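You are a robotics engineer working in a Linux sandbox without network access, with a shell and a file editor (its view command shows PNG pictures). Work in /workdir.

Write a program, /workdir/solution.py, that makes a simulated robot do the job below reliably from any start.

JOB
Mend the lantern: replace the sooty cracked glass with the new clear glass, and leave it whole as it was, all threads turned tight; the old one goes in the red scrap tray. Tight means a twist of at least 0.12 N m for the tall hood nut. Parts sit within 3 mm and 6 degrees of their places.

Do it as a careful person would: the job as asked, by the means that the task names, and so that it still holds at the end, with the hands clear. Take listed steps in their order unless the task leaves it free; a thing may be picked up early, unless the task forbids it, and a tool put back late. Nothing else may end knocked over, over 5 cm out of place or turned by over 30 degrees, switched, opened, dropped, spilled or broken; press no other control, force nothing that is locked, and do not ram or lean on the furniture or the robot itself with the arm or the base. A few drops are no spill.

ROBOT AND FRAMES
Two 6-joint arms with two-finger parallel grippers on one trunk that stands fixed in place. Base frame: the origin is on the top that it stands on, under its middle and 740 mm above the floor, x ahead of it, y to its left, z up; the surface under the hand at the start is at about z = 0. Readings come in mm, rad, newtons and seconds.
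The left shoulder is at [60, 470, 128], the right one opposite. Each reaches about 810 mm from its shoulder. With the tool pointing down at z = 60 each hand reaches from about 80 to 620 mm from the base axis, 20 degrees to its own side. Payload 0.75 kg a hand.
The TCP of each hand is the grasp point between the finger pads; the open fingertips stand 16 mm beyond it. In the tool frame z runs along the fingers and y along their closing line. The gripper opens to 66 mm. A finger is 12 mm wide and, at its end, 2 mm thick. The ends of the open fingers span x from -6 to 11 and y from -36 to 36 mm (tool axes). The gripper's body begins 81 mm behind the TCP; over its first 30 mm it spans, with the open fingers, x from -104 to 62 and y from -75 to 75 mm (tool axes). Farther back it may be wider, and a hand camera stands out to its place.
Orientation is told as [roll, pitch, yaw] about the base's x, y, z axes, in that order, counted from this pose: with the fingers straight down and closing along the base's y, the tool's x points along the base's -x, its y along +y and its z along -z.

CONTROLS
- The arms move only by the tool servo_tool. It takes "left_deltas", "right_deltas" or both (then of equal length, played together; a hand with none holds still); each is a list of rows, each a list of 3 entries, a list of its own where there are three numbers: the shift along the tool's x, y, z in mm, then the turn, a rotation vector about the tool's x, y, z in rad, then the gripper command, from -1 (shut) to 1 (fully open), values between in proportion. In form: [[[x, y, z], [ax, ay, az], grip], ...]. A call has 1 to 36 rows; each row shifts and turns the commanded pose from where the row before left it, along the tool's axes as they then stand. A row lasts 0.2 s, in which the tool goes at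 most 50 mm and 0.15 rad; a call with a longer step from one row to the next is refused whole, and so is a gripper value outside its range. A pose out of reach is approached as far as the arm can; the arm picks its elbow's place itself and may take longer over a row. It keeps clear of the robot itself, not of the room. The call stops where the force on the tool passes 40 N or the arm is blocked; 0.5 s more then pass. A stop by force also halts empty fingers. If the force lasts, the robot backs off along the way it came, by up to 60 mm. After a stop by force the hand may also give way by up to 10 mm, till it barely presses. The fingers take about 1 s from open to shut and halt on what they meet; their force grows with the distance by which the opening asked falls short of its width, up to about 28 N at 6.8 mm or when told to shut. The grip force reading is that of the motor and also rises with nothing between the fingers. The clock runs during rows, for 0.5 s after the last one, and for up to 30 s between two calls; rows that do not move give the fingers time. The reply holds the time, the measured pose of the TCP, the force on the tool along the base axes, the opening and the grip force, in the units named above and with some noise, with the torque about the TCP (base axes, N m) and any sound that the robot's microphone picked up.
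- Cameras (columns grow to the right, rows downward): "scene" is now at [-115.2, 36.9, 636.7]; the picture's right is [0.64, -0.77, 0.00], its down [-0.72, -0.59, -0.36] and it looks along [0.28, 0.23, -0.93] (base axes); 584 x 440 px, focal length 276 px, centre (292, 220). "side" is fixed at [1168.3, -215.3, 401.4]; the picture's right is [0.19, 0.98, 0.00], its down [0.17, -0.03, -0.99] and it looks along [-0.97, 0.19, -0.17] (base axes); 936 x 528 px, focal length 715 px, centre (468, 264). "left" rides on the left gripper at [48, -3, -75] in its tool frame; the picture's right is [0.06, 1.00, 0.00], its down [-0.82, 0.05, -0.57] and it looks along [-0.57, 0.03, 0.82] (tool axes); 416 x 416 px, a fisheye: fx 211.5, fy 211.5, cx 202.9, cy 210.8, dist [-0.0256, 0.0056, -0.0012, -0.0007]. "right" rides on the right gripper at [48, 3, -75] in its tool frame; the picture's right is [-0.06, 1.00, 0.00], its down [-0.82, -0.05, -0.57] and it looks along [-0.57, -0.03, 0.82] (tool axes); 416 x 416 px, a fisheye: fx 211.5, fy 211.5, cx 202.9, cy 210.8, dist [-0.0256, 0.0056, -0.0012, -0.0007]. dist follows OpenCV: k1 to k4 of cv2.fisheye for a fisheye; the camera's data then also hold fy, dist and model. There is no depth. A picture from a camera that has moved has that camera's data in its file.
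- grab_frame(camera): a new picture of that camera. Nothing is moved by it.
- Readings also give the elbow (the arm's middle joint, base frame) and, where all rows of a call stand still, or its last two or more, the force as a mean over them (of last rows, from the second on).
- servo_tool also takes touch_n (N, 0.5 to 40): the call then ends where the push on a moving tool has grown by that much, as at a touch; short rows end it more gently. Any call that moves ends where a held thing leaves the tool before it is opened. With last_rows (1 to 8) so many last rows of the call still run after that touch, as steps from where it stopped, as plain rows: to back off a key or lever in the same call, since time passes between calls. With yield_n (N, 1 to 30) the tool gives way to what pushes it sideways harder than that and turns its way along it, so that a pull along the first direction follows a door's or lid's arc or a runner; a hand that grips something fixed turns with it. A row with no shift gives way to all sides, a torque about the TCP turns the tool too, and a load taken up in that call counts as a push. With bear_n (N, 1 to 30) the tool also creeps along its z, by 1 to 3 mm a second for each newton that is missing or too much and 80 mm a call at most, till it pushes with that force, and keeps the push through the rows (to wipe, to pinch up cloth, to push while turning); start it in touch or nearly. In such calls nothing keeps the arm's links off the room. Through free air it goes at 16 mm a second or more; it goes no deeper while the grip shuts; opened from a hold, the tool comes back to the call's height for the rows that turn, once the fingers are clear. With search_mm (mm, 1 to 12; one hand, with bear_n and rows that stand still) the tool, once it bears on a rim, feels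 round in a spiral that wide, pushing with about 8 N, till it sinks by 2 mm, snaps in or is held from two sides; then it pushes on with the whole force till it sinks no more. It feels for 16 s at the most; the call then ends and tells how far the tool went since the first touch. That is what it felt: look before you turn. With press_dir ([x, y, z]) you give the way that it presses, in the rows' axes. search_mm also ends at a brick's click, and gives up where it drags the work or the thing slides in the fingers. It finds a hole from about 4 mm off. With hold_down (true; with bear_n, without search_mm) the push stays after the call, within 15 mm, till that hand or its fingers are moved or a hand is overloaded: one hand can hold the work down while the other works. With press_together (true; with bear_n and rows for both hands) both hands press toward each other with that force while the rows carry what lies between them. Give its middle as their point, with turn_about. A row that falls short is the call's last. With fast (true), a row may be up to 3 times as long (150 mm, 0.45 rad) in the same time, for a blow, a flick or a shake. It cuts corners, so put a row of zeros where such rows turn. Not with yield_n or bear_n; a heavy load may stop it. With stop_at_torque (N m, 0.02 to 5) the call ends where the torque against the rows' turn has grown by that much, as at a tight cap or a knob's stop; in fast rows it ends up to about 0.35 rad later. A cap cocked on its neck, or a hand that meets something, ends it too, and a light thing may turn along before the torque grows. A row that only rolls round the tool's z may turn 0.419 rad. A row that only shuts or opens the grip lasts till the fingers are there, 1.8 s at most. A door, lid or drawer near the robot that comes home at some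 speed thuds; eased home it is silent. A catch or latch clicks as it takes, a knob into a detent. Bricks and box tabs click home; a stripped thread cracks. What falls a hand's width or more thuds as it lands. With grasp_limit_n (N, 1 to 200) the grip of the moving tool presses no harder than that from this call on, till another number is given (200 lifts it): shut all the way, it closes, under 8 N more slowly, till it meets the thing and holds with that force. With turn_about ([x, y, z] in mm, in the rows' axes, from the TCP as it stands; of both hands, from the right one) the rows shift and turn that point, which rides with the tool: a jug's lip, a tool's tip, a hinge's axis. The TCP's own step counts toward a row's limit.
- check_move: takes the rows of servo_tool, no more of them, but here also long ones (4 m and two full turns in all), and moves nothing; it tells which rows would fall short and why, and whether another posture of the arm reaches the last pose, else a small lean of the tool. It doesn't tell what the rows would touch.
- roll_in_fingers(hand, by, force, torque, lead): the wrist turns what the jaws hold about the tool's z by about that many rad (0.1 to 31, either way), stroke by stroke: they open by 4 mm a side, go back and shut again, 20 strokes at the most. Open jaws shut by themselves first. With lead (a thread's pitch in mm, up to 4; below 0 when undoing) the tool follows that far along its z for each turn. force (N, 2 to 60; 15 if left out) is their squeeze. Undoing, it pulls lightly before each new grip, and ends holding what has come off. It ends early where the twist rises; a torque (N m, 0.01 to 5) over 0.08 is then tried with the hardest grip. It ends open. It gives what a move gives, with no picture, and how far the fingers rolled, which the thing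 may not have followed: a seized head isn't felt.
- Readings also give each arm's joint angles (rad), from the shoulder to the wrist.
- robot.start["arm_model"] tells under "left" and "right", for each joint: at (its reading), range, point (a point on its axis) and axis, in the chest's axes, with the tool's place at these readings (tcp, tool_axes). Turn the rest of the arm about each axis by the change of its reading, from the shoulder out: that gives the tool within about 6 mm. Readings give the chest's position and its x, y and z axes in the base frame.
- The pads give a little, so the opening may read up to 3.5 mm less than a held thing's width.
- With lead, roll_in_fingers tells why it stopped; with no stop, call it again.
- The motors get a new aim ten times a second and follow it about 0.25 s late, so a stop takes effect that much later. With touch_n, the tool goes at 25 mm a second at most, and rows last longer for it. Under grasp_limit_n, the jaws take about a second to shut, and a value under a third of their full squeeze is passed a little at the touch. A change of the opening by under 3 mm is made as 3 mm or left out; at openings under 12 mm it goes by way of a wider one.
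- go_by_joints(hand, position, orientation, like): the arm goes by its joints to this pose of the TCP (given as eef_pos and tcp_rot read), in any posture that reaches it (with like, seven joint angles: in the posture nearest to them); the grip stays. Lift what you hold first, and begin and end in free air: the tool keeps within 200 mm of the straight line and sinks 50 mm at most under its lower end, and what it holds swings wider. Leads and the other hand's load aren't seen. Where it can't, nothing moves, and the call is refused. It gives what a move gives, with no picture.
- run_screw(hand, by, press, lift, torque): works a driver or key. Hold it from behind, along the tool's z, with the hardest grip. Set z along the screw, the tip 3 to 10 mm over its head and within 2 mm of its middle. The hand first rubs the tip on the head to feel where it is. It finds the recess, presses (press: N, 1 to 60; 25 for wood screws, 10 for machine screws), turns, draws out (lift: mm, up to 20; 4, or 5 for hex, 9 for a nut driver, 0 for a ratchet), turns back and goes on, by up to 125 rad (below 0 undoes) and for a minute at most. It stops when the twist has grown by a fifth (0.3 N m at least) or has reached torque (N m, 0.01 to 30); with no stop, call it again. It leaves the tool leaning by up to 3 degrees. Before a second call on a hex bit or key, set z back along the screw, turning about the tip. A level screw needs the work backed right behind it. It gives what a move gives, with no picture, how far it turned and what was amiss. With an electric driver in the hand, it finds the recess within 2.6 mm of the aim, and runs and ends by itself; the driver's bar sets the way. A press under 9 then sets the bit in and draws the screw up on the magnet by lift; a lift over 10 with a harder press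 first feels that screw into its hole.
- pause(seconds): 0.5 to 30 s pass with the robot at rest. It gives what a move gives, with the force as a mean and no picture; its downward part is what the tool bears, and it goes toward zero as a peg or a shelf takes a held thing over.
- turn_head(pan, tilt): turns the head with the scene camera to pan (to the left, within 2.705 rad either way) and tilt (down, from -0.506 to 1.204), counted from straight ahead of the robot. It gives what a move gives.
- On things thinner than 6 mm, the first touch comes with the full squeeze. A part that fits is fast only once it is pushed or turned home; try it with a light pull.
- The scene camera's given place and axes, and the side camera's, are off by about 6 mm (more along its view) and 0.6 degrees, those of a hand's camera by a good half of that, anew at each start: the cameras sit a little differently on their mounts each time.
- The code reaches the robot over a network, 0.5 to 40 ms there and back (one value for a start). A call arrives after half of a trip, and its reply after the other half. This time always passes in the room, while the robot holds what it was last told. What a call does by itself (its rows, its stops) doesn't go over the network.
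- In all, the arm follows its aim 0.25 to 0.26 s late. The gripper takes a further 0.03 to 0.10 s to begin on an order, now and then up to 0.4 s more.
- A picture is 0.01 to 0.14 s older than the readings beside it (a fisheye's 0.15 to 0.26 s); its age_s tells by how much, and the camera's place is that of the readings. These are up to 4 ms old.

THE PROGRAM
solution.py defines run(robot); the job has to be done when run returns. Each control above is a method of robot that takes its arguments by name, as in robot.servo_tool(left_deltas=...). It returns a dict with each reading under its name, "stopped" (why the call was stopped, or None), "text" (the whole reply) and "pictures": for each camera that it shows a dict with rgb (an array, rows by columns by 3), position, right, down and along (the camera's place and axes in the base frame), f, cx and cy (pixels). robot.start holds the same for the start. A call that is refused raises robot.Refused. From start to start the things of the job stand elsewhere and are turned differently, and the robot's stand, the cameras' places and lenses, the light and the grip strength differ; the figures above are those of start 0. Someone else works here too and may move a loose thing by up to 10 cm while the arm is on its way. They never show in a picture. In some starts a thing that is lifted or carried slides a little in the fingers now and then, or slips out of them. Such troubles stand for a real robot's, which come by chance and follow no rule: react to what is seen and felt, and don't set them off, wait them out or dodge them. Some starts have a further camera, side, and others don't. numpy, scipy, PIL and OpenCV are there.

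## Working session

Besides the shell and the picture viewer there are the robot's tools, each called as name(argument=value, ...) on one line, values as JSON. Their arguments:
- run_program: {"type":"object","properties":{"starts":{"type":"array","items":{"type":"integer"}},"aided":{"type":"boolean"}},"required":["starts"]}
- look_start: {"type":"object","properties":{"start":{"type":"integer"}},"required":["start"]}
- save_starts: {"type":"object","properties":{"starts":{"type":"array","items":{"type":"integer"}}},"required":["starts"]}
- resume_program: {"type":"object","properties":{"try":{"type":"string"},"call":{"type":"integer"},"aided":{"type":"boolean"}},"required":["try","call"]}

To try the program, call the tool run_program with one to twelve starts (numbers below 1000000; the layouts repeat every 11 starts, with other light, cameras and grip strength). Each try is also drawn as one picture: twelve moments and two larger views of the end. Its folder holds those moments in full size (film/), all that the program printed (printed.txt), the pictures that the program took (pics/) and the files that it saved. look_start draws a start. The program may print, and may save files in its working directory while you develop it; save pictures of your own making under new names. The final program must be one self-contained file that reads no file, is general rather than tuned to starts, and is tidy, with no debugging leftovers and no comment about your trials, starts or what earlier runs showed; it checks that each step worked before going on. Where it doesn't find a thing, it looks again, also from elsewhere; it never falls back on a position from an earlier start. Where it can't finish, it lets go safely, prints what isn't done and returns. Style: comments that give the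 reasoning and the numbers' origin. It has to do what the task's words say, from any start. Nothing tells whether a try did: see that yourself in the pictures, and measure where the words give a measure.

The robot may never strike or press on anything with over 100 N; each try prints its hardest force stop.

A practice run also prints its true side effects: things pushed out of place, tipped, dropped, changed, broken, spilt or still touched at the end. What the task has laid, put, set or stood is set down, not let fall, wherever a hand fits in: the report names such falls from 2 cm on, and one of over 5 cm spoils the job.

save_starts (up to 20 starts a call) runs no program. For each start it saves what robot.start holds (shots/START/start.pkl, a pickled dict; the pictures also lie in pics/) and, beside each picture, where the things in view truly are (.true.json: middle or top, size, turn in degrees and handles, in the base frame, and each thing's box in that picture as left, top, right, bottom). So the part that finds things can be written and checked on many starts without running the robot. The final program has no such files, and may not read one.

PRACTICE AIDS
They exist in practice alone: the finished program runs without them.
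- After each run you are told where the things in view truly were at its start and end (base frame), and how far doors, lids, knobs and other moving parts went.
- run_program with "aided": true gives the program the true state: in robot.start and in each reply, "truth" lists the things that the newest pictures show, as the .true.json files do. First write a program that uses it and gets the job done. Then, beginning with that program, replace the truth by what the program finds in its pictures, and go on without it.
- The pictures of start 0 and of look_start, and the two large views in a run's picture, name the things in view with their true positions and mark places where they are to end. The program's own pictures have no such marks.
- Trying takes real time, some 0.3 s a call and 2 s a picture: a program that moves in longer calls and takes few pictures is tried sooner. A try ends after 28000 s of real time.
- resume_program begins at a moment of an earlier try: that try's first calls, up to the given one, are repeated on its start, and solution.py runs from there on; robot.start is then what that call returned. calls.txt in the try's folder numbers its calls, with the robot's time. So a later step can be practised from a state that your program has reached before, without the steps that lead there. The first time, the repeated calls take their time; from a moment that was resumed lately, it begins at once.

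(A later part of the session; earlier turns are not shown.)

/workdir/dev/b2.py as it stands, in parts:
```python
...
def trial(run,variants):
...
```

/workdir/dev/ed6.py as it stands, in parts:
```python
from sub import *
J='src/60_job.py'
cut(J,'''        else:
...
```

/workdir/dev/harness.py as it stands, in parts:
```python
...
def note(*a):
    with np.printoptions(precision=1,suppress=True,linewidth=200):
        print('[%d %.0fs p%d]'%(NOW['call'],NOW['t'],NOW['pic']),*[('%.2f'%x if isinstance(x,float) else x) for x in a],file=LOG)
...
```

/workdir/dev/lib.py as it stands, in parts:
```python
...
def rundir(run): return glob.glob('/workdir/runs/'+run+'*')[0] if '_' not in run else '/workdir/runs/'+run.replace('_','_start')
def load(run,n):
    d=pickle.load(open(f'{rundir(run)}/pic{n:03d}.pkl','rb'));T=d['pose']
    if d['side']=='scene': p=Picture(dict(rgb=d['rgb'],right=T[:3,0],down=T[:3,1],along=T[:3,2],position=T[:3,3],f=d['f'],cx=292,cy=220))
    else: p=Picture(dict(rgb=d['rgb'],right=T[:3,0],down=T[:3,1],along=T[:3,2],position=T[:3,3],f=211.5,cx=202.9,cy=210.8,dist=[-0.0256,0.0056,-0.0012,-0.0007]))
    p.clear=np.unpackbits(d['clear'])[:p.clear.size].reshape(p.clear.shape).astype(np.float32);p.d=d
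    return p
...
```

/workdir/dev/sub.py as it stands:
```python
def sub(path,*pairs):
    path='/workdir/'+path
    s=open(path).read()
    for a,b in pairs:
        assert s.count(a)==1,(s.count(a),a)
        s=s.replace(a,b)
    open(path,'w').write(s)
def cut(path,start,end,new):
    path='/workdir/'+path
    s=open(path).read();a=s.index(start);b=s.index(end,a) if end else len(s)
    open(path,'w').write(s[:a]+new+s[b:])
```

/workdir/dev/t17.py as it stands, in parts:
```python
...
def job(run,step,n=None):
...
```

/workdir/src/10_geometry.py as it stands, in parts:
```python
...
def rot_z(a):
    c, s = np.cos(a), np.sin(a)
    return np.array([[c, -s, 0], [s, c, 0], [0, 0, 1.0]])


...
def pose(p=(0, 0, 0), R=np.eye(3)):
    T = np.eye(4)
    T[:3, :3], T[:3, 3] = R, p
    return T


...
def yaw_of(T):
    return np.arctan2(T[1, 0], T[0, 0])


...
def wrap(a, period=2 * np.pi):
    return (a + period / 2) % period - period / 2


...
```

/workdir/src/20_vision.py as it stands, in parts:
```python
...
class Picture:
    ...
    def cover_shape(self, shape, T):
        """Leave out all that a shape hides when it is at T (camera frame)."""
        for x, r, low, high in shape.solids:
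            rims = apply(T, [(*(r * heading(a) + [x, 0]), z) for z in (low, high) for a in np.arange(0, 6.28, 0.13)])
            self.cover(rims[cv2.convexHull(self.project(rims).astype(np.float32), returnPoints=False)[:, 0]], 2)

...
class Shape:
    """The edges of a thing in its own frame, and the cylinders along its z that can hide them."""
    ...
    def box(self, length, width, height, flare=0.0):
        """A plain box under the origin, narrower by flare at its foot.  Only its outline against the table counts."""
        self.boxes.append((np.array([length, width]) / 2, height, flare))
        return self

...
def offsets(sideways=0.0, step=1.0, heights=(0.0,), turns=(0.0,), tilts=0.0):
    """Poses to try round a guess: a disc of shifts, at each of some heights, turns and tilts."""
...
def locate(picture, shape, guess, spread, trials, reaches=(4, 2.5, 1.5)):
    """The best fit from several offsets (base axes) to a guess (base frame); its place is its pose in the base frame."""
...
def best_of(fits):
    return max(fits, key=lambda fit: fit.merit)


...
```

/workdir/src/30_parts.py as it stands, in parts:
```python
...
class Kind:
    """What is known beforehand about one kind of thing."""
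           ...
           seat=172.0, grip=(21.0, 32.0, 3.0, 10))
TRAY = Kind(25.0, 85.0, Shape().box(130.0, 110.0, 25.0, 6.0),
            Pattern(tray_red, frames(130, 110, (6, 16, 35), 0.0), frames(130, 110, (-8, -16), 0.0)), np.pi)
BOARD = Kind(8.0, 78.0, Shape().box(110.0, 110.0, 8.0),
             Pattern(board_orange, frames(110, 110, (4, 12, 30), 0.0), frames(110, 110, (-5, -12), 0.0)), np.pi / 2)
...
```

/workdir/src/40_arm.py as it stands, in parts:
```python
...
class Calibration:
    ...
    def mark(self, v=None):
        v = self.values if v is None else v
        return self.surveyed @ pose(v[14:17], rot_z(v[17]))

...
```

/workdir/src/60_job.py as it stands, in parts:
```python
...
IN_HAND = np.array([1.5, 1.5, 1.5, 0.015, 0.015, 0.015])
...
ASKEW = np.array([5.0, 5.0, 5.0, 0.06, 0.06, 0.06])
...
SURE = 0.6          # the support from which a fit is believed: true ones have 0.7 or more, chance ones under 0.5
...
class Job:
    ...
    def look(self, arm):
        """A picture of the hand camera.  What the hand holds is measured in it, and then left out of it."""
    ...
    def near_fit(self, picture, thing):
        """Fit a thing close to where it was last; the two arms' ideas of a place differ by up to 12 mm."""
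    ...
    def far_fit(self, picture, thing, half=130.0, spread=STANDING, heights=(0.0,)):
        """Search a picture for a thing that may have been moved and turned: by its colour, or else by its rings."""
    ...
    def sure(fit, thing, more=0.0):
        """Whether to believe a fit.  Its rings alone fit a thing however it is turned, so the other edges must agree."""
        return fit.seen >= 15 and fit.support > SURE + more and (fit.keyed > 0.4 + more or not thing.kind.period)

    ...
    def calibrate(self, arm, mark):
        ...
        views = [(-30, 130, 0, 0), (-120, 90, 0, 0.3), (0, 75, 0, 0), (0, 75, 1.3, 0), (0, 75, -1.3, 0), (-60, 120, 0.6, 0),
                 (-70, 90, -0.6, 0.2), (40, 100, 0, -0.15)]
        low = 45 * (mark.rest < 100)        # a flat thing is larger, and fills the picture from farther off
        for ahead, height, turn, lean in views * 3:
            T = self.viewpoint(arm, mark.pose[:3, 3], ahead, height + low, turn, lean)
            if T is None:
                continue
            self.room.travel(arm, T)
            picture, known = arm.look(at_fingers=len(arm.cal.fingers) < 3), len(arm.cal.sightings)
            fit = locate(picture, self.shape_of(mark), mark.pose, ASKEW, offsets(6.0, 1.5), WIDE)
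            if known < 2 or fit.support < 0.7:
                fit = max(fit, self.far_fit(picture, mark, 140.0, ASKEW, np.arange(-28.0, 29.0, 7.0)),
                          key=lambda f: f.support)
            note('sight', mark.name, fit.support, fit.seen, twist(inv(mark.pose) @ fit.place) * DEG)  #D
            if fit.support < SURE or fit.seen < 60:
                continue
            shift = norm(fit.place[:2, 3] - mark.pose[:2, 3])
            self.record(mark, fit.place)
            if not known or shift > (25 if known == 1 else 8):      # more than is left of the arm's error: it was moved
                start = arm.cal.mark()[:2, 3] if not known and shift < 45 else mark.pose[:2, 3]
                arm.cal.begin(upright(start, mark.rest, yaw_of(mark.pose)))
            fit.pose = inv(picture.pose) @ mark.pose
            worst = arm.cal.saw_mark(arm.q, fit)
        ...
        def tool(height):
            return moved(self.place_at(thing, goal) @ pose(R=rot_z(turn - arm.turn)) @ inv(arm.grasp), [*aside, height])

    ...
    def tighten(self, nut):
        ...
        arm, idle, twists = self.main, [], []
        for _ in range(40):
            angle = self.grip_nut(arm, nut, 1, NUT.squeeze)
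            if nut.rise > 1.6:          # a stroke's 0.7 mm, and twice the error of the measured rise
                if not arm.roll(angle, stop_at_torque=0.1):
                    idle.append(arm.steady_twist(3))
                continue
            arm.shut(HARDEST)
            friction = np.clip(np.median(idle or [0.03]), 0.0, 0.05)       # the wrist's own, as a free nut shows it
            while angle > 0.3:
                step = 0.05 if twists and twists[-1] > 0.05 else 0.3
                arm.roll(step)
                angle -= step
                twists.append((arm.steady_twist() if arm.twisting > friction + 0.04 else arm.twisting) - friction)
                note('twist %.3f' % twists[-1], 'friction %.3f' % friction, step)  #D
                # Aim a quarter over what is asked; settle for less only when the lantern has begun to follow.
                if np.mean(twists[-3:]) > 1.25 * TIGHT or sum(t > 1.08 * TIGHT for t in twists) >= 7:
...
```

```bash
cd /workdir/dev; cat > b3.py <<'E'
from b2 import *
V={'board':[('%s'%d,Shape().box(d,d,0.),1) for d in (109.5,110.,110.5)],
   'tray':[('%s %s'%(d,f),Shape().box(130.+d,110.+d,25.,f),1) for d in (-1,0,1) for f in (2.,3.,4.)]}
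for run in ('017_35','017_36','017_37','017_38','017_43'): trial(run,V)
E
python3 b3.py; grep -l 'sight tray' ../runs/01[1-7]*/log.txt
```

```text
017_35 tray -1 2.0 sup 0.99 rms 1.55 worst 4.8 [ 0.1 -0.2 -0.2 -0.9 -1.1 -3.1] [ 240.4 -203.5] [236.0, -201.0]
017_35 tray -1 3.0 sup 0.99 rms 1.23 worst 3.8 [ 0.1 -1.6  0.8 -0.9 -1.1 -3.1] [ 237.5 -207.6] [236.0, -201.0]
017_35 tray -1 4.0 sup 0.99 rms 1.18 worst 4.0 [ 0.1 -2.4  1.4 -0.8 -1.  -2.8] [ 235.4 -209.9] [236.0, -201.0]
017_35 tray 0 2.0 sup 0.99 rms 1.50 worst 5.4 [ 0.2  0.2 -0.5 -1.  -0.9 -3. ] [ 241.7 -201.9] [236.0, -201.0]
017_35 tray 0 3.0 sup 0.99 rms 1.12 worst 3.7 [ 0.2 -0.8  0.3 -1.  -0.9 -3. ] [ 239.4 -205.1] [236.0, -201.0]
017_35 tray 0 4.0 sup 0.99 rms 1.00 worst 3.0 [ 0.1 -1.5  0.9 -0.9 -0.8 -2.8] [ 237.5 -207.2] [236.0, -201.0]
017_35 tray 1 2.0 sup 0.99 rms 1.56 worst 5.7 [ 0.2  0.5 -0.7 -1.  -0.7 -3. ] [ 242.9 -200.6] [236.0, -201.0]
017_35 tray 1 3.0 sup 0.99 rms 1.09 worst 4.1 [ 0.2 -0.3 -0.  -1.  -0.7 -3. ] [ 241.1 -203.1] [236.0, -201.0]
017_35 tray 1 4.0 sup 0.99 rms 0.91 worst 2.4 [ 0.2 -0.8  0.5 -0.9 -0.7 -2.8] [ 239.5 -204.7] [236.0, -201.0]
017_36 tray -1 2.0 sup 1.00 rms 1.38 worst 6.0 [ 0.2 -0.7  0.4 -0.5  2.2 -0.2] [ 229.8 -243.4] [239.0, -240.0]
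017_36 tray -1 3.0 sup 1.00 rms 1.41 worst 4.6 [ 0.1 -1.2  0.9 -0.2  2.3  0.2] [ 227.5 -244.9] [239.0, -240.0]
017_36 tray -1 4.0 sup 1.00 rms 1.47 worst 4.1 [ 0.1 -1.7  1.4 -0.1  2.4  0.8] [ 225.8 -246.4] [239.0, -240.0]
017_36 tray 0 2.0 sup 1.00 rms 1.28 worst 5.4 [ 0.2 -0.3 -0.  -0.6  2.4 -0.3] [ 231.3 -241.8] [239.0, -240.0]
017_36 tray 0 3.0 sup 1.00 rms 1.23 worst 4.1 [ 0.2 -0.6  0.6 -0.3  2.5  0.2] [ 229.2 -243.1] [239.0, -240.0]
017_36 tray 0 4.0 sup 1.00 rms 1.28 worst 3.7 [ 0.1 -1.1  1.1 -0.2  2.6  0.7] [ 227.5 -244.4] [239.0, -240.0]
017_36 tray 1 2.0 sup 1.00 rms 1.27 worst 4.8 [ 0.3 -0.  -0.3 -0.6  2.6 -0.3] [ 232.5 -240.4] [239.0, -240.0]
017_36 tray 1 3.0 sup 1.00 rms 1.12 worst 3.6 [ 0.2 -0.3  0.3 -0.4  2.7  0.2] [ 230.6 -241.6] [239.0, -240.0]
017_36 tray 1 4.0 sup 1.00 rms 1.12 worst 3.4 [ 0.1 -0.6  0.8 -0.3  2.8  0.7] [ 229.1 -242.7] [239.0, -240.0]
017_37 board 109.5 sup 0.94 rms 0.59 worst 1.7 [ 0.1  0.3  0.1  0.7  2.7 -5.8] [-97.2 152.9] [-88.0, 152.0]
017_37 board 110.0 sup 0.95 rms 0.56 worst 1.9 [ 0.1  0.4  0.1  0.7  2.8 -5.7] [-97.7 151.9] [-88.0, 152.0]
017_37 board 110.5 sup 0.95 rms 0.62 worst 2.0 [ 0.1  0.6  0.1  0.7  2.9 -5.7] [-98.2 151. ] [-88.0, 152.0]
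017_38 board 109.5 sup 0.95 rms 0.87 worst 3.1 [-0.1 -0.7 -0.   4.2  0.   3.7] [ 56.6 216. ] [60.0, 218.0]
017_38 board 110.0 sup 0.95 rms 0.87 worst 3.3 [-0.1 -0.5 -0.3  4.1  0.2  3.7] [ 56.8 215. ] [60.0, 218.0]
017_38 board 110.5 sup 0.95 rms 0.88 worst 3.5 [-0.1 -0.3 -0.5  4.1  0.3  3.7] [ 56.8 214. ] [60.0, 218.0]
017_43 board 109.5 sup 0.98 rms 0.83 worst 2.8 [-0.1 -0.2 -0.5  4.2  1.  -0.9] [-193.7  181.1] [-186.0, 179.0]
017_43 board 110.0 sup 0.98 rms 0.74 worst 2.6 [-0.1 -0.  -0.4  4.2  1.1 -0.9] [-194.2  180.5] [-186.0, 179.0]
017_43 board 110.5 sup 0.98 rms 0.73 worst 2.5 [-0.1  0.1 -0.3  4.2  1.1 -0.9] [-194.8  179.8] [-186.0, 179.0]
../runs/013_start1/log.txt
../runs/014_start3/log.txt
../runs/014_start6/log.txt
../runs/017_start34/log.txt
../runs/017_start35/log.txt
../runs/017_start36/log.txt
../runs/017_start39/log.txt
```

```bash
cd /workdir/dev; python3 - <<'E'
from sub import *
sub('src/30_parts.py',('Shape().box(130.0, 110.0, 25.0, 6.0)','Shape().box(131.0, 111.0, 25.0, 4.0)'),
 ('BOARD = Kind(8.0, 78.0, Shape().box(110.0, 110.0, 8.0),','# The board\'s sides are too dark to show a colour, so its outline is that of its top.\nBOARD = Kind(8.0, 78.0, Shape().box(110.0, 110.0, 0.0),'))
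sub('src/60_job.py',('picture, known = arm.look(at_fingers=len(arm.cal.fingers) < 3), len(arm.cal.sightings)','picture, known = arm.look(at_fingers=True), len(arm.cal.sightings)'),
('''                fit = max(fit, self.far_fit(picture, mark, 140.0, ASKEW, np.arange(-28.0, 29.0, 7.0)),
                          key=lambda f: f.support)
            note('sight', mark.name, fit.support, fit.seen,''','''                fit = best_of([fit, self.far_fit(picture, mark, 140.0, ASKEW, np.arange(-28.0, 29.0, 7.0))])
            note('sight', mark.name, fit.support, fit.keyed, fit.seen,'''),
('if fit.support < SURE or fit.seen < 60:','if not self.sure(fit, mark) or fit.seen < 60:'))
E
cat > k1.py <<'E'
from t17 import *
import sys,re,time
def events(run):
    step=0
    for l in open(rundir(run)+'/log.txt'):
        m=re.match(r'\[\d+ \d+s p(\d+)\] STEP (\d+)',l)
        if m: step=int(m[2])
        m=re.match(r'\[\d+ \d+s p(\d+)\] near (lantern|collar|hood) ([\d.]+)',l)
        if m: yield int(m[1]),step,m[2],float(m[3])
def getpic(run,step,n):
    j=job(run,step,n);p=load(run,n);a=[a for a in j.arms if a.side==p.d['side']][0]
    if a.load:
        g=locate(p,a.load.shape,a.tool@a.grasp,IN_HAND,offsets(2.0,1.0,(-2.,0.,2.)))
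        p.cover_shape(a.load.shape,g.pose)
    return j,p,a
if __name__=='__main__':
  rows=[]
  for run in sys.argv[1:]:
    last=None
    for n,step,name,sup in events(run):
        if (step,name)==last and n%3: continue
        last=(step,name)
        j,p,a=getpic(run,step,n);th=[t for t in j.room.things if t.name==name][0]
        f=j.near_fit(p,th);T0=th.pose.copy();w=[]
        for d in (0.3,0.8,1.5,-0.8,-0.3):
            th.pose=f.place@pose(R=rot_z(d));g=j.near_fit(p,th);e=abs(wrap(yaw_of(g.place)-yaw_of(f.place),np.pi))
            if e>0.08: w.append((g.support,g.keyed))
        w=np.array(w or [(0,0)])
        t=[t for t in p.d['truth'] or [] if {'lantern':'tank','collar':'collar','hood':'green hood'}[name] in t['name'] and 'yaw' in t]
        print(run,n,step,name,a.load and a.load.name,'sup %.2f key %.2f seen %d | wrong sup %.2f key %.2f'%(f.support,f.keyed,f.seen,w[:,0].max(),w[:,1].max()),'yaw %.0f'%np.degrees(yaw_of(f.place)),t[0]['yaw'] if t else '',flush=True)
E
(python3 k1.py 017_40 017_34 > k1a.txt &  python3 k1.py 017_39 017_33 > k1b.txt; wait); cat k1a.txt k1b.txt | awk '{print $1,$2,$3,$4,$5,$(NF-14),$(NF-12),$(NF-10),"|",$(NF-6)+0,$(NF-5),$(NF-3),$(NF-1),$NF}' | head -5; wc -l k1a.txt k1b.txt; cut -c5- k1a.txt | head -100
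```

```text
017_40 7 2 lantern None sup key seen | 0 0.50 0.19 -62 118.0
017_40 9 2 lantern None sup key seen | 0 0.92 0.65 -62 118.0
017_40 12 2 lantern None sup key seen | 0 0.90 0.68 -61 118.0
017_40 15 2 lantern None sup key seen | 0 0.88 0.18 -61 118.0
017_40 18 2 lantern None sup key seen | 0 0.87 0.19 -62 117.0
   65 k1a.txt
   55 k1b.txt
  120 total
40 7 2 lantern None sup 0.91 key 0.88 seen 283 | wrong sup 0.50 key 0.19 yaw -62 118.0
40 9 2 lantern None sup 0.82 key 0.83 seen 304 | wrong sup 0.92 key 0.65 yaw -62 118.0
40 12 2 lantern None sup 0.91 key 0.90 seen 307 | wrong sup 0.90 key 0.68 yaw -61 118.0
40 15 2 lantern None sup 0.86 key 0.84 seen 307 | wrong sup 0.88 key 0.18 yaw -61 118.0
40 18 2 lantern None sup 0.85 key 0.83 seen 309 | wrong sup 0.87 key 0.19 yaw -62 117.0
40 23 3 lantern None sup 0.93 key 0.86 seen 185 | wrong sup 0.79 key 0.29 yaw -62 117.0
40 24 3 lantern None sup 0.92 key 0.86 seen 206 | wrong sup 0.63 key 0.20 yaw -62 117.0
40 27 3 lantern None sup 0.86 key 0.74 seen 165 | wrong sup 0.63 key 0.18 yaw -62 117.0
40 30 3 lantern None sup 0.87 key 0.77 seen 166 | wrong sup 0.64 key 0.13 yaw -61 117.0
40 33 3 lantern None sup 0.90 key 0.82 seen 168 | wrong sup 0.70 key 0.16 yaw -62 117.0
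40 39 4 lantern None sup 0.89 key 0.69 seen 153 | wrong sup 0.88 key 0.55 yaw -63 117.0
40 43 4 hood None sup 0.95 key 0.87 seen 155 | wrong sup 0.89 key 0.07 yaw -60 119.0
40 44 5 lantern None sup 0.79 key 0.77 seen 411 | wrong sup 0.59 key 0.16 yaw -62 117.0
40 45 5 lantern None sup 0.80 key 0.75 seen 368 | wrong sup 0.57 key 0.20 yaw -62 117.0
40 48 5 collar None sup 0.90 key 0.78 seen 266 | wrong sup 0.73 key 0.12 yaw -45 134.0
40 50 6 lantern None sup 0.77 key 0.66 seen 409 | wrong sup 0.66 key 0.25 yaw -62 117.0
40 51 6 lantern None sup 0.80 key 0.74 seen 357 | wrong sup 0.66 key 0.17 yaw -62 117.0
40 63 7 lantern new glass sup 0.92 key 0.73 seen 118 | wrong sup 0.81 key 0.48 yaw -62 117.0
40 66 7 lantern None sup 0.59 key 0.59 seen 410 | wrong sup 0.51 key 0.25 yaw -63 117.0
40 68 8 collar None sup 0.86 key 0.81 seen 288 | wrong sup 0.64 key 0.14 yaw -45 134.0
40 69 8 collar None sup 0.90 key 0.81 seen 280 | wrong sup 0.67 key 0.13 yaw -45 134.0
40 71 8 lantern collar sup 0.68 key 0.62 seen 179 | wrong sup 0.62 key 0.24 yaw -63 117.0
40 72 8 lantern None sup 0.84 key 0.69 seen 374 | wrong sup 0.65 key 0.20 yaw -63 117.0
40 73 9 hood None sup 0.94 key 0.87 seen 162 | wrong sup 0.85 key 0.27 yaw -60 119.0
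40 76 9 lantern hood sup 0.78 key 0.64 seen 219 | wrong sup 0.69 key 0.32 yaw -63 117.0
40 81 10 lantern first nut sup 0.92 key 0.68 seen 128 | wrong sup 0.76 key 0.00 yaw -63 117.0
40 85 11 lantern None sup 0.87 key 0.83 seen 233 | wrong sup 0.65 key 0.18 yaw -63 117.0
40 87 11 lantern None sup 0.86 key 0.86 seen 231 | wrong sup 0.65 key 0.14 yaw -62 118.0
40 90 11 lantern None sup 0.90 key 0.94 seen 228 | wrong sup 0.63 key 0.15 yaw -62 117.0
40 96 12 lantern second nut sup 0.91 key 0.83 seen 193 | wrong sup 0.65 key 0.11 yaw -66 113.0
40 100 13 lantern None sup 0.80 key 0.78 seen 254 | wrong sup 0.60 key 0.68 yaw -67 113.0
40 102 13 lantern None sup 0.91 key 0.89 seen 267 | wrong sup 0.58 key 0.23 yaw -66 113.0
40 105 13 lantern None sup 0.89 key 0.86 seen 240 | wrong sup 0.63 key 0.52 yaw -67 112.0
34 7 2 lantern None sup 0.92 key 0.87 seen 284 | wrong sup 0.54 key 0.22 yaw -34 146.0
34 9 2 lantern None sup 0.82 key 0.81 seen 309 | wrong sup 0.81 key 0.65 yaw -34 146.0
34 12 2 lantern None sup 0.83 key 0.87 seen 307 | wrong sup 0.79 key 0.68 yaw -35 145.0
34 15 2 lantern None sup 0.81 key 0.82 seen 310 | wrong sup 0.83 key 0.69 yaw -36 145.0
34 22 3 lantern None sup 0.94 key 0.85 seen 184 | wrong sup 0.77 key 0.30 yaw -36 144.0
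34 24 3 lantern None sup 0.90 key 0.80 seen 153 | wrong sup 0.76 key 0.30 yaw -36 144.0
34 27 3 lantern None sup 0.87 key 0.79 seen 162 | wrong sup 0.69 key 0.32 yaw -35 145.0
34 30 3 lantern None sup 0.89 key 0.83 seen 162 | wrong sup 0.71 key 0.35 yaw -35 145.0
34 36 4 lantern None sup 0.85 key 0.45 seen 158 | wrong sup 0.87 key 0.39 yaw -32 145.0
34 40 4 hood None sup 0.90 key 0.53 seen 154 | wrong sup 0.95 key 0.25 yaw -45 135.0
34 41 5 lantern None sup 0.74 key 0.77 seen 410 | wrong sup 0.57 key 0.26 yaw -36 145.0
34 42 5 lantern None sup 0.78 key 0.62 seen 366 | wrong sup 0.63 key 0.22 yaw -36 145.0
34 45 5 collar None sup 0.89 key 0.89 seen 269 | wrong sup 0.68 key 0.18 yaw -15 166.0
34 53 6 lantern None sup 0.80 key 0.69 seen 413 | wrong sup 0.71 key 0.32 yaw -36 145.0
34 54 6 lantern None sup 0.74 key 0.51 seen 352 | wrong sup 0.69 key 0.24 yaw -36 145.0
34 62 7 lantern new glass sup 0.76 key 0.45 seen 115 | wrong sup 0.77 key 0.45 yaw -35 145.0
34 63 7 lantern new glass sup 0.70 key 0.56 seen 138 | wrong sup 0.53 key 0.22 yaw -35 145.0
34 65 8 collar None sup 0.91 key 0.90 seen 288 | wrong sup 0.69 key 0.26 yaw -15 166.0
34 66 8 collar None sup 0.86 key 0.83 seen 272 | wrong sup 0.60 key 0.19 yaw -14 166.0
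34 68 8 lantern collar sup 0.70 key 0.67 seen 178 | wrong sup 0.73 key 0.22 yaw -35 145.0
34 69 8 lantern collar sup 0.65 key 0.59 seen 171 | wrong sup 0.66 key 0.24 yaw -35 145.0
34 72 8 lantern collar sup 0.65 key 0.68 seen 96 | wrong sup 0.63 key 0.67 yaw -36 145.0
34 75 8 lantern collar sup 0.62 key 0.47 seen 175 | wrong sup 0.65 key 0.29 yaw -36 145.0
34 78 8 collar None sup 0.90 key 0.88 seen 268 | wrong sup 0.69 key 0.24 yaw -15 166.0
34 82 8 lantern collar sup 0.70 key 0.68 seen 175 | wrong sup 0.76 key 0.31 yaw -35 145.0
34 84 9 hood None sup 0.98 key 0.93 seen 178 | wrong sup 0.87 key 0.23 yaw -45 135.0
34 87 9 lantern hood sup 0.86 key 0.76 seen 179 | wrong sup 0.79 key 0.47 yaw -35 145.0
34 92 10 lantern first nut sup 0.79 key 0.55 seen 160 | wrong sup 0.82 key 0.45 yaw -36 145.0
34 96 10 lantern first nut sup 0.83 key 0.53 seen 150 | wrong sup 0.79 key 0.26 yaw -35 145.0
34 117 10 lantern first nut sup 0.84 key 0.55 seen 150 | wrong sup 0.79 key 0.16 yaw -35 145.0
34 135 10 lantern first nut sup 0.83 key 0.60 seen 161 | wrong sup 0.83 key 0.39 yaw -36 145.0
34 147 10 lantern first nut sup 0.83 key 0.50 seen 155 | wrong sup 0.79 key 0.26 yaw -35 145.0
```

```bash
cd /workdir; grep -n -E 'held rise|gripped|STOP|left|far|STEP' runs/017_start39/log.txt | cut -c1-220 | sed -n 20,75p
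```

```text
81:[187 247s p27] gripped second nut miss 0.32 rise 1.47 w 20.00 T(54,-81,173 y-44 t0) T(-274,-189,30 y156 t0) T(57,-133,149 y-86 t0)
84:[194 257s p28] gripped second nut miss 0.41 rise 1.72 w 20.00 T(54,-81,173 y137 t0) T(-274,-189,30 y156 t0) T(57,-133,149 y-86 t0)
87:[203 267s p29] gripped second nut miss 0.10 rise 2.56 w 20.00 T(55,-82,174 y-42 t0) T(-274,-189,30 y156 t0) T(57,-134,149 y-86 t0)
90:[211 277s p30] gripped second nut miss 0.30 rise 2.96 w 20.00 T(55,-82,174 y137 t0) T(-274,-189,30 y156 t0) T(57,-134,149 y-86 t0)
93:[217 286s p31] gripped second nut miss 0.38 rise 3.19 w 20.00 T(55,-81,174 y-42 t0) T(-274,-189,30 y156 t0) T(59,-133,149 y-84 t0)
96:[225 297s p32] gripped second nut miss 0.54 rise 3.65 w 20.00 T(55,-81,175 y137 t0) T(-274,-189,30 y156 t0) T(59,-133,149 y-84 t0)
99:[231 305s p33] gripped second nut miss 0.38 rise 4.17 w 20.00 T(54,-81,175 y-43 t0) T(-274,-189,30 y156 t0) T(59,-133,149 y-84 t0)
102:[242 317s p34] gripped second nut miss 0.71 rise 4.50 w 20.00 T(54,-80,176 y137 t0) T(-274,-189,30 y156 t0) T(60,-131,149 y-82 t0)
104:[245 321s p35] held rise 5.65 0.95 82 149.30 1.62 T(54,-81,176 y-42 t0) T(-274,-189,30 y156 t0)
106:[249 324s p36] held rise 4.58 0.99 89 151.75 1.25 T(55,-83,182 y-42 t3) T(-274,-189,30 y156 t0)
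109:[257 334s p37] gripped second nut miss 0.12 rise 5.52 w 20.00 T(54,-76,176 y-42 t0) T(-274,-189,30 y156 t0) T(59,-127,149 y-83 t0)
111:[260 337s p38] held rise 5.76 0.97 87 149.20 2.03 T(53,-72,177 y138 t0) T(-274,-189,30 y156 t0)
113:[264 341s p39] held rise 8.28 0.87 114 151.21 3.09 T(53,-76,182 y139 t2) T(-274,-189,30 y156 t0)
114:[266 345s p39] STOP servo_tool {} stopped in row 3 (right hand): the held thing left the tool; the commanded pose is now the measured one
124:[291 372s p43] gripped second nut miss 0.36 rise 4.75 w 20.00 T(50,-67,176 y138 t0) T(-274,-189,30 y156 t0) T(58,-118,149 y-80 t0)
126:[294 375s p44] held rise 4.85 0.85 136 148.33 0.77 T(50,-67,177 y-119 t0) T(-274,-189,30 y156 t0)
128:[298 379s p45] held rise 4.74 0.83 138 149.73 1.08 T(50,-67,179 y-118 t1) T(-274,-189,30 y156 t0)
131:[307 388s p46] gripped second nut miss 0.44 rise 5.53 w 21.30 T(50,-64,177 y-118 t0) T(-274,-189,30 y156 t0) T(58,-115,149 y-80 t0)
133:[310 391s p47] held rise 4.36 0.83 133 148.74 0.74 T(50,-64,177 y-20 t0) T(-274,-189,30 y156 t0)
135:[313 393s p48] held rise 11.07 0.85 137 148.71 0.72 T(50,-66,184 y-21 t2) T(-274,-189,30 y156 t0)
141:[335 420s p50] left second nut [ 340.5 -410.4   30.7] 0.00 T(335,-412,30 y-33 t0) T(-274,-189,30 y156 t0) T(57,-115,149 y-80 t0)
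142:[335 420s p50] STEP 4 take off the hood real 967 cpu 18
156:[371 465s p55] left hood [-141.5 -119.1   27.4] 0.00 T(-142,-119,29 y-60 t0) T(57,-115,149 y-80 t0)
157:[371 465s p55] STEP 5 take off the collar real 1048 cpu 19
171:[405 505s p60] left collar [-211.5 -319.1   16.9] 0.00 T(-213,-317,19 y-30 t0) T(57,-115,149 y-80 t0)
172:[405 505s p60] STEP 6 put the old glass in the tray real 1116 cpu 20
173:[405 505s p60] bring old glass left tray
191:[432 565s p68] far lantern 0.58 351 1.00 [  68.6 -110.9  150.4] 2.03 T(57,-115,149 y-80 t0)
193:[435 570s p69] far lantern 0.57 364 1.00 [  69.3 -113.5  151.8] 0.24 T(57,-115,149 y-80 t0)
195:[438 576s p70] far lantern 0.53 346 0.95 [  67.7 -113.2  150.1] 0.68 T(57,-115,149 y-80 t0)
197:[441 582s p71] far lantern 0.56 241 0.66 [  68.8 -114.8  145.8] 0.62 T(57,-115,149 y-80 t0)
199:[444 588s p72] far lantern 0.52 292 0.79 [  71.6 -114.7  149.2] 2.15 T(57,-115,149 y-80 t0)
201:[447 597s p73] far lantern 0.65 272 0.76 [  69.3 -110.6  150.7] 1.09 T(57,-115,149 y-80 t0)
205:[451 604s p74] far lantern 0.61 346 1.00 [  68.7 -110.5  151.3] 0.97 T(57,-115,149 y-80 t0)
206:[451 604s p74] bring old glass left tray
209:[457 621s p76] far lantern 0.61 360 1.00 [  68.7 -111.1  150.4] 1.92 T(57,-115,149 y-80 t0)
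211:[460 626s p77] far lantern 0.55 363 1.00 [  69.5 -110.8  149.8] 2.10 T(57,-115,149 y-80 t0)
213:[463 632s p78] far lantern 0.66 363 1.00 [  69.4 -111.4  147.2] 1.43 T(57,-115,149 y-80 t0)
217:[467 641s p79] far lantern 0.58 342 1.00 [  68.4 -110.3  151.7] 0.74 T(57,-115,149 y-80 t0)
218:[467 641s p79] bring old glass left tray
221:[473 658s p81] far lantern 0.65 360 1.00 [  68.7 -110.9  149.7] 2.12 T(57,-115,149 y-80 t0)
235:[512 710s p86] left old glass [ 92.8 280.6  74.7] 0.00 T(90,277,74 y-81 t0) T(57,-115,149 y-80 t0)
236:[512 710s p86] STEP 7 put on the new glass real 1427 cpu 64
239:[516 726s p87] far new glass 0.98 167 1.00 [  60.1 -331.4   79.8] 4.11 T(58,-331,78 y44 t0)
250:[537 760s p92] far lantern 0.59 140 0.65 [  59.3 -114.1  149.8] 0.80 T(57,-115,149 y-80 t0)
268:[603 826s p97] far lantern 0.56 332 0.99 [  59.5 -115.7  149.3] 0.49 T(57,-115,149 y-80 t0)
270:[606 832s p98] far lantern 0.53 365 1.00 [  59.7 -115.2  149.9] 0.60 T(57,-115,149 y-80 t0)
272:[609 836s p99] far lantern 0.56 370 1.00 [  58.3 -117.9  151.2] 1.59 T(57,-115,149 y-80 t0)
274:[612 844s p100] far lantern 0.53 395 1.00 [  58.9 -115.4  150.1] 0.36 T(57,-115,149 y-80 t0)
277:[616 856s p101] left new glass [  58.7 -115.8  134.3] -0.00 T(59,-116,136 y55 t0) T(57,-115,149 y-80 t0)
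278:[616 856s p101] STEP 8 put on the collar real 1658 cpu 87
302:[701 942s p108] left collar [  59.1 -114.2  155.2] -0.00 T(59,-115,155 y-80 t0) T(57,-115,149 y-80 t0)
303:[701 942s p108] STEP 9 put on the hood real 1803 cpu 91
317:[743 989s p113] left hood [  59.2 -112.6  168.4] 0.00 T(59,-114,168 y-80 t0) T(57,-115,149 y-80 t0)
318:[743 989s p113] STEP 10 put on the first nut real 1879 cpu 93
324:[763 1014s p116] far first nut 0.28 86 1.00 [-310.  -173.3   30.7] 0.26 T(335,-412,30 y-33 t0) T(-324,-160,30 y-53 t180)
```

```bash
cd /workdir; for s in 33 34 35 36 37 38 40 42 43; do echo == $s; grep -E 'held rise' runs/017_start$s/log.txt | cut -d' ' -f3,6-10 | tr '\n' ';' | cut -c1-700; echo; done; tail -22 runs/017_start38/log.txt | cut -c1-200 | head -12;  tail -22 runs/017_start43/log.txt | cut -c1-200 | head -10
```

```text
== 33
p17] 4.81 0.92 108 149.50 0.96;p18] 10.48 0.96 122 149.32 0.90;p32] 4.07 0.82 125 149.75 0.69;p33] 9.67 0.80 127 149.79 0.63;p81] 6.29 0.94 103 149.35 0.93;p82] 6.27 0.94 103 149.40 0.94;p83] 9.60 0.88 115 149.95 0.36;p85] 4.85 0.88 123 149.29 1.33;p86] 4.00 0.86 128 149.66 0.43;p87] 4.01 0.87 132 149.66 0.32;

== 34
p18] 5.00 0.85 130 149.59 0.56;p19] 8.71 0.83 133 150.08 0.99;p32] 4.53 0.84 133 149.01 0.49;p33] 10.68 0.88 135 149.07 0.48;p93] 15.78 0.90 134 149.51 0.47;p94] 15.93 0.93 134 149.51 0.43;p95] 21.88 0.93 139 149.51 0.40;p97] 18.99 0.87 139 149.85 0.97;p98] 19.59 0.88 136 149.62 0.25;p99] 26.17 0.91 144 149.76 0.44;p101] 10.10 0.89 131 149.81 0.59;p102] 10.16 0.86 134 149.78 0.55;p103] 16.45 0.88 138 149.43 0.49;p105] 17.37 0.84 135 149.84 0.42;p106] 17.06 0.75 136 149.93 0.68;p107] 24.07 0.95 134 149.67 0.66;p114] 18.58 0.90 134 149.89 0.52;p115] 17.93 0.83 135 149.94 0.56;p116] 28.74 0.89 141 149.66 0.38;p118] 18.20 0.84 141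 149.76 0.46;p119] 18.44 0.86 138 149.72 0.47;p120] 25.77 0.86 140

== 35
p16] 3.50 0.90 134 149.75 0.26;p17] 3.22 0.93 140 150.10 0.30;p19] 3.90 0.92 135 149.64 0.33;p20] 8.69 0.91 137 149.76 0.16;p33] 4.86 0.90 133 148.84 0.34;p34] 9.05 0.90 143 149.18 0.35;

== 36
p16] 3.08 0.91 128 149.83 0.18;p17] 3.62 0.93 132 150.66 0.84;p19] 4.10 0.92 127 149.57 0.18;p20] 9.84 0.87 128 149.80 0.42;p34] 4.50 0.89 116 148.93 0.51;p35] 8.30 0.82 121 149.37 0.59;

== 37
p18] 5.41 0.92 134 149.10 0.15;p19] 12.56 0.92 142 148.99 0.19;p33] 4.42 0.83 124 149.17 0.36;p34] 9.74 0.83 126 149.48 0.23;

== 38
p17] 5.83 0.86 208 148.99 0.34;p18] 12.53 0.80 214 149.06 0.42;p32] 5.95 1.00 85 149.42 2.43;p33] 10.87 1.00 92 149.49 2.14;

== 40
p16] 3.47 0.94 125 149.55 0.35;p17] 3.57 0.95 129 150.03 0.46;p19] 3.81 0.91 129 149.38 0.17;p20] 9.42 0.90 129 149.52 0.19;p35] 4.28 0.88 130 149.54 0.35;p36] 10.75 0.89 138 149.40 0.28;p82] 3.84 0.84 129 149.60 0.32;p83] 4.93 0.84 148 148.61 0.72;p84] 5.17 0.76 153 149.15 0.17;p97] 5.70 0.94 145 148.61 0.85;p98] 2.90 0.99 77 149.71 0.87;p99] 2.59 1.00 82 149.55 1.22;

== 42
p16] 3.31 0.87 121 150.03 0.37;p17] 3.61 0.93 125 150.41 0.58;p19] 3.87 0.89 122 149.85 0.05;p20] 10.78 0.90 128 150.00 0.25;p32] 4.42 0.89 115 149.33 0.58;p33] 9.42 0.87 123 149.51 0.51;

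== 43
p17] 4.39 0.89 164 149.68 0.24;p18] 11.43 0.85 170 149.57 0.23;p31] 4.70 0.84 128 149.15 0.57;p32] 10.77 0.83 130 149.27 0.30;

    height = self.offer(arm, goal, arm.turn if guided and kind.period else TURNS[efforts.argmin()], attempt)
  File "solution.py", line 1454, in offer
    if isinstance(goal, Thing) and not any(self.sight_past(arm, goal, lambda: tool(top + 3)) for _ in range(4)):
                                       ~~~^^^^^^^^^^^^^^^^^^^^^^^^^^^^^^^^^^^^^^^^^^^^^^^^^^^^^^^^^^^^^^^^^^^^^
  File "solution.py", line 1454, in <genexpr>
    if isinstance(goal, Thing) and not any(self.sight_past(arm, goal, lambda: tool(top + 3)) for _ in range(4)):
                                           ~~~~~~~~~~~~~~~^^^^^^^^^^^^^^^^^^^^^^^^^^^^^^^^^^
  File "solution.py", line 1503, in sight_past
    self.room.travel(arm, views[np.argmax(np.minimum(gaps, 50) - [0.01 * arm.distance(T[:3, 3]) for T in views])])
    ~~~~~~~~~~~~~~~~^^^^^^^^^^^^^^^^^^^^^^^^^^^^^^^^^^^^^^^^^^^^^^^^^^^^^^^^^^^^^^^^^^^^^^^^^^^^^^^^^^^^^^^^^^^^^^
  File "solution.py", line 1042, in travel
    if not arm.follow(self.route(arm, goal)):
  File "solution.py", line 1454, in offer
    if isinstance(goal, Thing) and not any(self.sight_past(arm, goal, lambda: tool(top + 3)) for _ in range(4)):
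                                       ~~~^^^^^^^^^^^^^^^^^^^^^^^^^^^^^^^^^^^^^^^^^^^^^^^^^^^^^^^^^^^^^^^^^^^^^
  File "solution.py", line 1454, in <genexpr>
    if isinstance(goal, Thing) and not any(self.sight_past(arm, goal, lambda: tool(top + 3)) for _ in range(4)):
                                           ~~~~~~~~~~~~~~~^^^^^^^^^^^^^^^^^^^^^^^^^^^^^^^^^^
  File "solution.py", line 1503, in sight_past
    self.room.travel(arm, views[np.argmax(np.minimum(gaps, 50) - [0.01 * arm.distance(T[:3, 3]) for T in views])])
    ~~~~~~~~~~~~~~~~^^^^^^^^^^^^^^^^^^^^^^^^^^^^^^^^^^^^^^^^^^^^^^^^^^^^^^^^^^^^^^^^^^^^^^^^^^^^^^^^^^^^^^^^^^^^^^
  File "solution.py", line 1042, in travel
```

```bash
cd /workdir; for s in 33 40; do echo == $s; grep -E 'twist|gripped|TIGHT|STOP' runs/017_start$s/log.txt | awk '/STEP 1[13]/{f=1} {print}' | sed -e 's/friction//' | awk '/twist/{printf "%s(%s) ",$5,$7; next}{print ""; print}' | grep -v '^$' | cut -c1-420 | tail -28; done
```

```text
== 33
[63 87s p11] gripped first nut miss 0.26 rise 0.76 w 21.30 T(45,217,173 y-163 t0) T(-46,167,172 y-151 t0) T(-1,193,149 y-151 t0)
[72 100s p12] gripped first nut miss 0.59 rise 1.45 w 20.90 T(45,218,173 y144 t0) T(-46,167,172 y-151 t0) T(-1,193,149 y-151 t0)
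[79 112s p13] gripped first nut miss 0.46 rise 1.88 w 20.10 T(45,218,174 y86 t0) T(-45,166,172 y-150 t0) T(-1,194,149 y-150 t0)
[89 125s p14] gripped first nut miss 0.65 rise 2.52 w 20.50 T(46,217,175 y38 t0) T(-45,166,172 y-151 t0) T(0,193,149 y-151 t0)
[100 139s p15] gripped first nut miss 0.19 rise 3.08 w 20.90 T(46,217,175 y-11 t0) T(-45,166,172 y-151 t0) T(0,193,149 y-151 t0)
[111 153s p16] gripped first nut miss 0.52 rise 3.92 w 21.30 T(46,217,176 y-59 t0) T(-44,166,172 y-151 t0) T(0,193,149 y-151 t0)
[125 174s p19] STOP servo_tool {} stopped in row 5 (left hand): the held thing left the tool; the commanded pose is now the measured one
[142 198s p23] gripped second nut miss 0.43 rise -0.05 w 19.40 T(319,131,30 y138 t0) T(-44,166,172 y-151 t0) T(1,193,149 y-151 t0)
[150 206s p24] gripped second nut miss 0.48 rise -0.04 w 20.50 T(319,131,30 y138 t0) T(-44,166,172 y-111 t0) T(0,193,149 y-150 t0)
[158 218s p25] gripped second nut miss 0.14 rise 0.37 w 20.90 T(319,131,30 y138 t0) T(-44,166,173 y-159 t0) T(0,193,149 y-151 t0)
[165 229s p26] gripped second nut miss 0.20 rise 1.11 w 20.90 T(319,131,30 y138 t0) T(-44,166,173 y152 t0) T(0,193,149 y-151 t0)
[178 244s p27] gripped second nut miss 0.77 rise 1.67 w 21.30 T(319,131,30 y138 t0) T(-46,166,174 y103 t0) T(-2,194,149 y-150 t0)
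[186 256s p28] gripped second nut miss 0.48 rise 2.27 w 21.70 T(319,131,30 y138 t0) T(-46,167,175 y52 t0) T(-2,194,149 y-150 t0)
[195 268s p29] gripped second nut miss 0.53 rise 3.06 w 21.30 T(319,131,30 y138 t0) T(-46,167,176 y0 t0) T(-2,194,149 y-150 t0)
[205 282s p30] gripped second nut miss 0.58 rise 3.74 w 20.10 T(319,131,30 y138 t0) T(-47,170,176 y-65 t0) T(-2,196,149 y-151 t0)
[216 296s p31] gripped second nut miss 0.52 rise 4.25 w 20.50 T(319,131,30 y138 t0) T(-47,169,177 y-113 t0) T(-3,196,149 y-151 t0)
[595 749s p88] gripped first nut miss 0.28 rise 3.80 w 20.50 T(44,221,176 y-43 t0) T(147,120,30 y96 t0) T(-2,196,149 y-150 t0)
[605 763s p89] gripped first nut miss 0.09 rise 3.11 w 20.90 T(44,220,175 y5 t0) T(147,120,30 y96 t0) T(-2,196,149 y-150 t0)
[616 778s p90] gripped first nut miss 0.30 rise 2.51 w 21.30 T(45,220,175 y54 t0) T(147,120,30 y96 t0) T(-1,196,149 y-151 t0)
[626 792s p91] gripped first nut miss 0.10 rise 1.96 w 21.70 T(45,220,174 y105 t0) T(147,120,30 y96 t0) T(-1,196,149 y-151 t0)
[636 806s p92] gripped first nut miss 0.12 rise 1.30 w 21.30 T(46,220,173 y155 t0) T(147,120,30 y96 t0) T(0,196,149 y-151 t0)
-0.017(0.30) 0.029(0.30) -0.009(0.30) -0.000(0.30) 0.017(0.30) -0.055(0.30) -0.031(0.30) -0.000(0.30) 0.002(0.30) 0.036(0.30) -0.006(0.30) -0.025(0.30) 0.011(0.30) 0.021(0.30) -0.010(0.30) 0.002(0.30) -0.029(0.30) 0.013(0.30) 
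[664 830s p93] gripped first nut miss 0.38 rise 0.72 w 20.10 T(45,221,173 y-148 t0) T(147,120,30 y96 t0) T(-1,196,149 y-150 t0)
-0.046(0.30) -0.018(0.30) -0.007(0.30) -0.011(0.30) -0.011(0.30) 0.030(0.30) 0.010(0.30) 0.022(0.30) 0.029(0.30) 0.025(0.30) -0.026(0.30) -0.037(0.30) -0.027(0.30) 0.024(0.30) 0.007(0.30) -0.013(0.30) 0.021(0.30) 0.011(0.30) 
[700 861s p94] gripped first nut miss 0.75 rise -0.23 w 20.10 T(44,221,172 y-93 t0) T(147,120,30 y96 t0) T(-2,196,149 y-150 t0)
0.089(0.30) 0.081(0.05) 0.100(0.05) 0.110(0.05) 0.137(0.05) 0.124(0.05) 0.175(0.05) 0.149(0.05) 0.116(0.05) 0.125(0.05) 0.156(0.05) 0.133(0.05) 0.154(0.05) 0.153(0.05) 
[790 950s p95] TIGHT first nut 1.20 T(45,219,172 y-145 t0) T(147,120,30 y96 t0) T(-7,211,149 y-170 t0)
[809 972s p98] STOP servo_tool {} stopped in row 7 (left hand): the held thing left the tool; the commanded pose is now the measured one
== 40
[203 266s p29] gripped second nut miss 0.54 rise 1.65 w 21.40 T(139,65,30 y26 t0) T(-23,223,174 y12 t0) T(3,177,149 y118 t0)
[210 278s p30] gripped second nut miss 0.28 rise 2.34 w 21.40 T(139,65,30 y26 t0) T(-22,223,175 y-39 t0) T(3,177,149 y117 t0)
[221 292s p31] gripped second nut miss 0.49 rise 2.75 w 20.80 T(139,65,30 y26 t0) T(-22,224,175 y-115 t0) T(3,178,149 y117 t0)
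[232 306s p32] gripped second nut miss 0.55 rise 3.63 w 21.10 T(139,65,30 y26 t0) T(-22,224,176 y-164 t0) T(3,178,149 y117 t0)
[242 319s p33] gripped second nut miss 0.64 rise 3.90 w 21.40 T(139,65,30 y26 t0) T(-22,223,177 y146 t0) T(3,178,149 y117 t0)
[250 331s p34] gripped second nut miss 0.32 rise 4.05 w 21.40 T(139,65,30 y26 t0) T(-22,223,177 y95 t0) T(3,178,149 y117 t0)
[432 557s p59] STOP servo_tool {} stopped in row 1 (left hand): the force on the tool passed its limit at 41 N (the readings are from after the stop); the commanded pose is now the mea
[620 772s p85] gripped first nut miss 0.43 rise 4.05 w 20.10 T(27,130,176 y-139 t0) T(169,127,30 y-77 t0) T(5,177,149 y117 t0)
[631 787s p86] gripped first nut miss 0.61 rise 3.20 w 20.80 T(27,130,175 y-90 t0) T(169,127,30 y-77 t0) T(5,178,149 y117 t0)
[639 799s p87] gripped first nut miss 0.41 rise 2.16 w 21.10 T(28,131,175 y-41 t0) T(169,127,30 y-77 t0) T(5,178,149 y118 t0)
[651 815s p88] gripped first nut miss 0.26 rise 1.49 w 21.40 T(29,131,174 y10 t0) T(169,127,30 y-77 t0) T(6,178,149 y118 t0)
0.005(0.30) 0.014(0.30) 0.002(0.30) -0.014(0.30) 0.014(0.30) 0.047(0.30) 0.002(0.30) 0.009(0.30) 0.038(0.30) 0.033(0.30) 0.002(0.30) 0.015(0.30) -0.004(0.30) -0.002(0.30) 0.007(0.30) 0.028(0.30) 0.004(0.30) -0.002(0.30) 
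[687 848s p89] gripped first nut miss 0.41 rise 0.89 w 21.40 T(30,133,173 y59 t0) T(169,127,30 y-77 t0) T(7,179,149 y119 t0)
0.035(0.30) 0.030(0.30) 0.014(0.30) 0.018(0.30) 0.016(0.30) 0.011(0.30) 0.014(0.30) -0.001(0.30) 0.010(0.30) -0.007(0.30) 0.022(0.30) 0.025(0.30) 0.005(0.30) 0.022(0.30) -0.047(0.30) 0.025(0.30) -0.010(0.30) -0.020(0.30) 
[726 882s p90] gripped first nut miss 0.67 rise 0.28 w 21.40 T(31,130,173 y111 t0) T(169,127,30 y-77 t0) T(9,177,149 y117 t0)
-0.033(0.30) -0.017(0.30) -0.009(0.30) -0.014(0.30) -0.010(0.30) 0.037(0.30) 0.012(0.30) 0.016(0.30) -0.006(0.30) -0.043(0.30) 0.026(0.30) 0.023(0.30) 0.033(0.30) 0.037(0.30) 0.016(0.30) 0.000(0.30) 0.031(0.30) -0.027(0.30) 
[756 910s p91] gripped first nut miss 0.10 rise -0.35 w 20.10 T(31,129,172 y171 t0) T(169,127,30 y-77 t0) T(9,176,149 y116 t0)
0.085(0.30) 0.124(0.05) 0.161(0.05) 0.151(0.05) 0.165(0.05) 
[792 948s p92] TIGHT first nut -0.14 T(28,131,172 y145 t0) T(169,127,30 y-77 t0) T(9,179,149 y113 t0)
[836 1001s p100] gripped second nut miss 0.38 rise 4.50 w 20.80 T(27,132,172 y145 t0) T(-13,227,176 y77 t0) T(8,180,149 y113 t0)
[845 1014s p101] gripped second nut miss 0.40 rise 4.41 w 20.50 T(27,132,172 y145 t0) T(-13,228,175 y125 t0) T(8,181,149 y112 t0)
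[856 1030s p102] gripped second nut miss 0.36 rise 3.85 w 21.40 T(26,132,172 y145 t0) T(-14,228,175 y174 t0) T(8,180,149 y113 t0)
[868 1045s p103] gripped second nut miss 0.21 rise 3.23 w 21.40 T(25,132,172 y145 t0) T(-15,228,174 y-138 t0) T(6,181,149 y113 t0)
[877 1058s p104] gripped second nut miss 0.29 rise 2.30 w 21.40 T(25,133,172 y145 t0) T(-14,229,173 y-87 t0) T(7,181,149 y112 t0)
[886 1072s p105] gripped second nut miss 0.15 rise 1.74 w 21.10 T(25,133,172 y145 t0) T(-15,229,173 y-35 t0) T(6,181,149 y112 t0)
[895 1085s p106] gripped second nut miss 0.18 rise 1.02 w 20.50 T(24,133,172 y145 t0) T(-15,229,172 y31 t0) T(6,182,149 y112 t0)
0.097(0.30) 0.129(0.05) 0.140(0.05) 0.170(0.05) 0.127(0.05) 0.184(0.05) 
[937 1129s p107] TIGHT second nut 1.00 T(24,132,172 y144 t0) T(-13,229,172 y0 t0) T(7,181,149 y111 t0)
```

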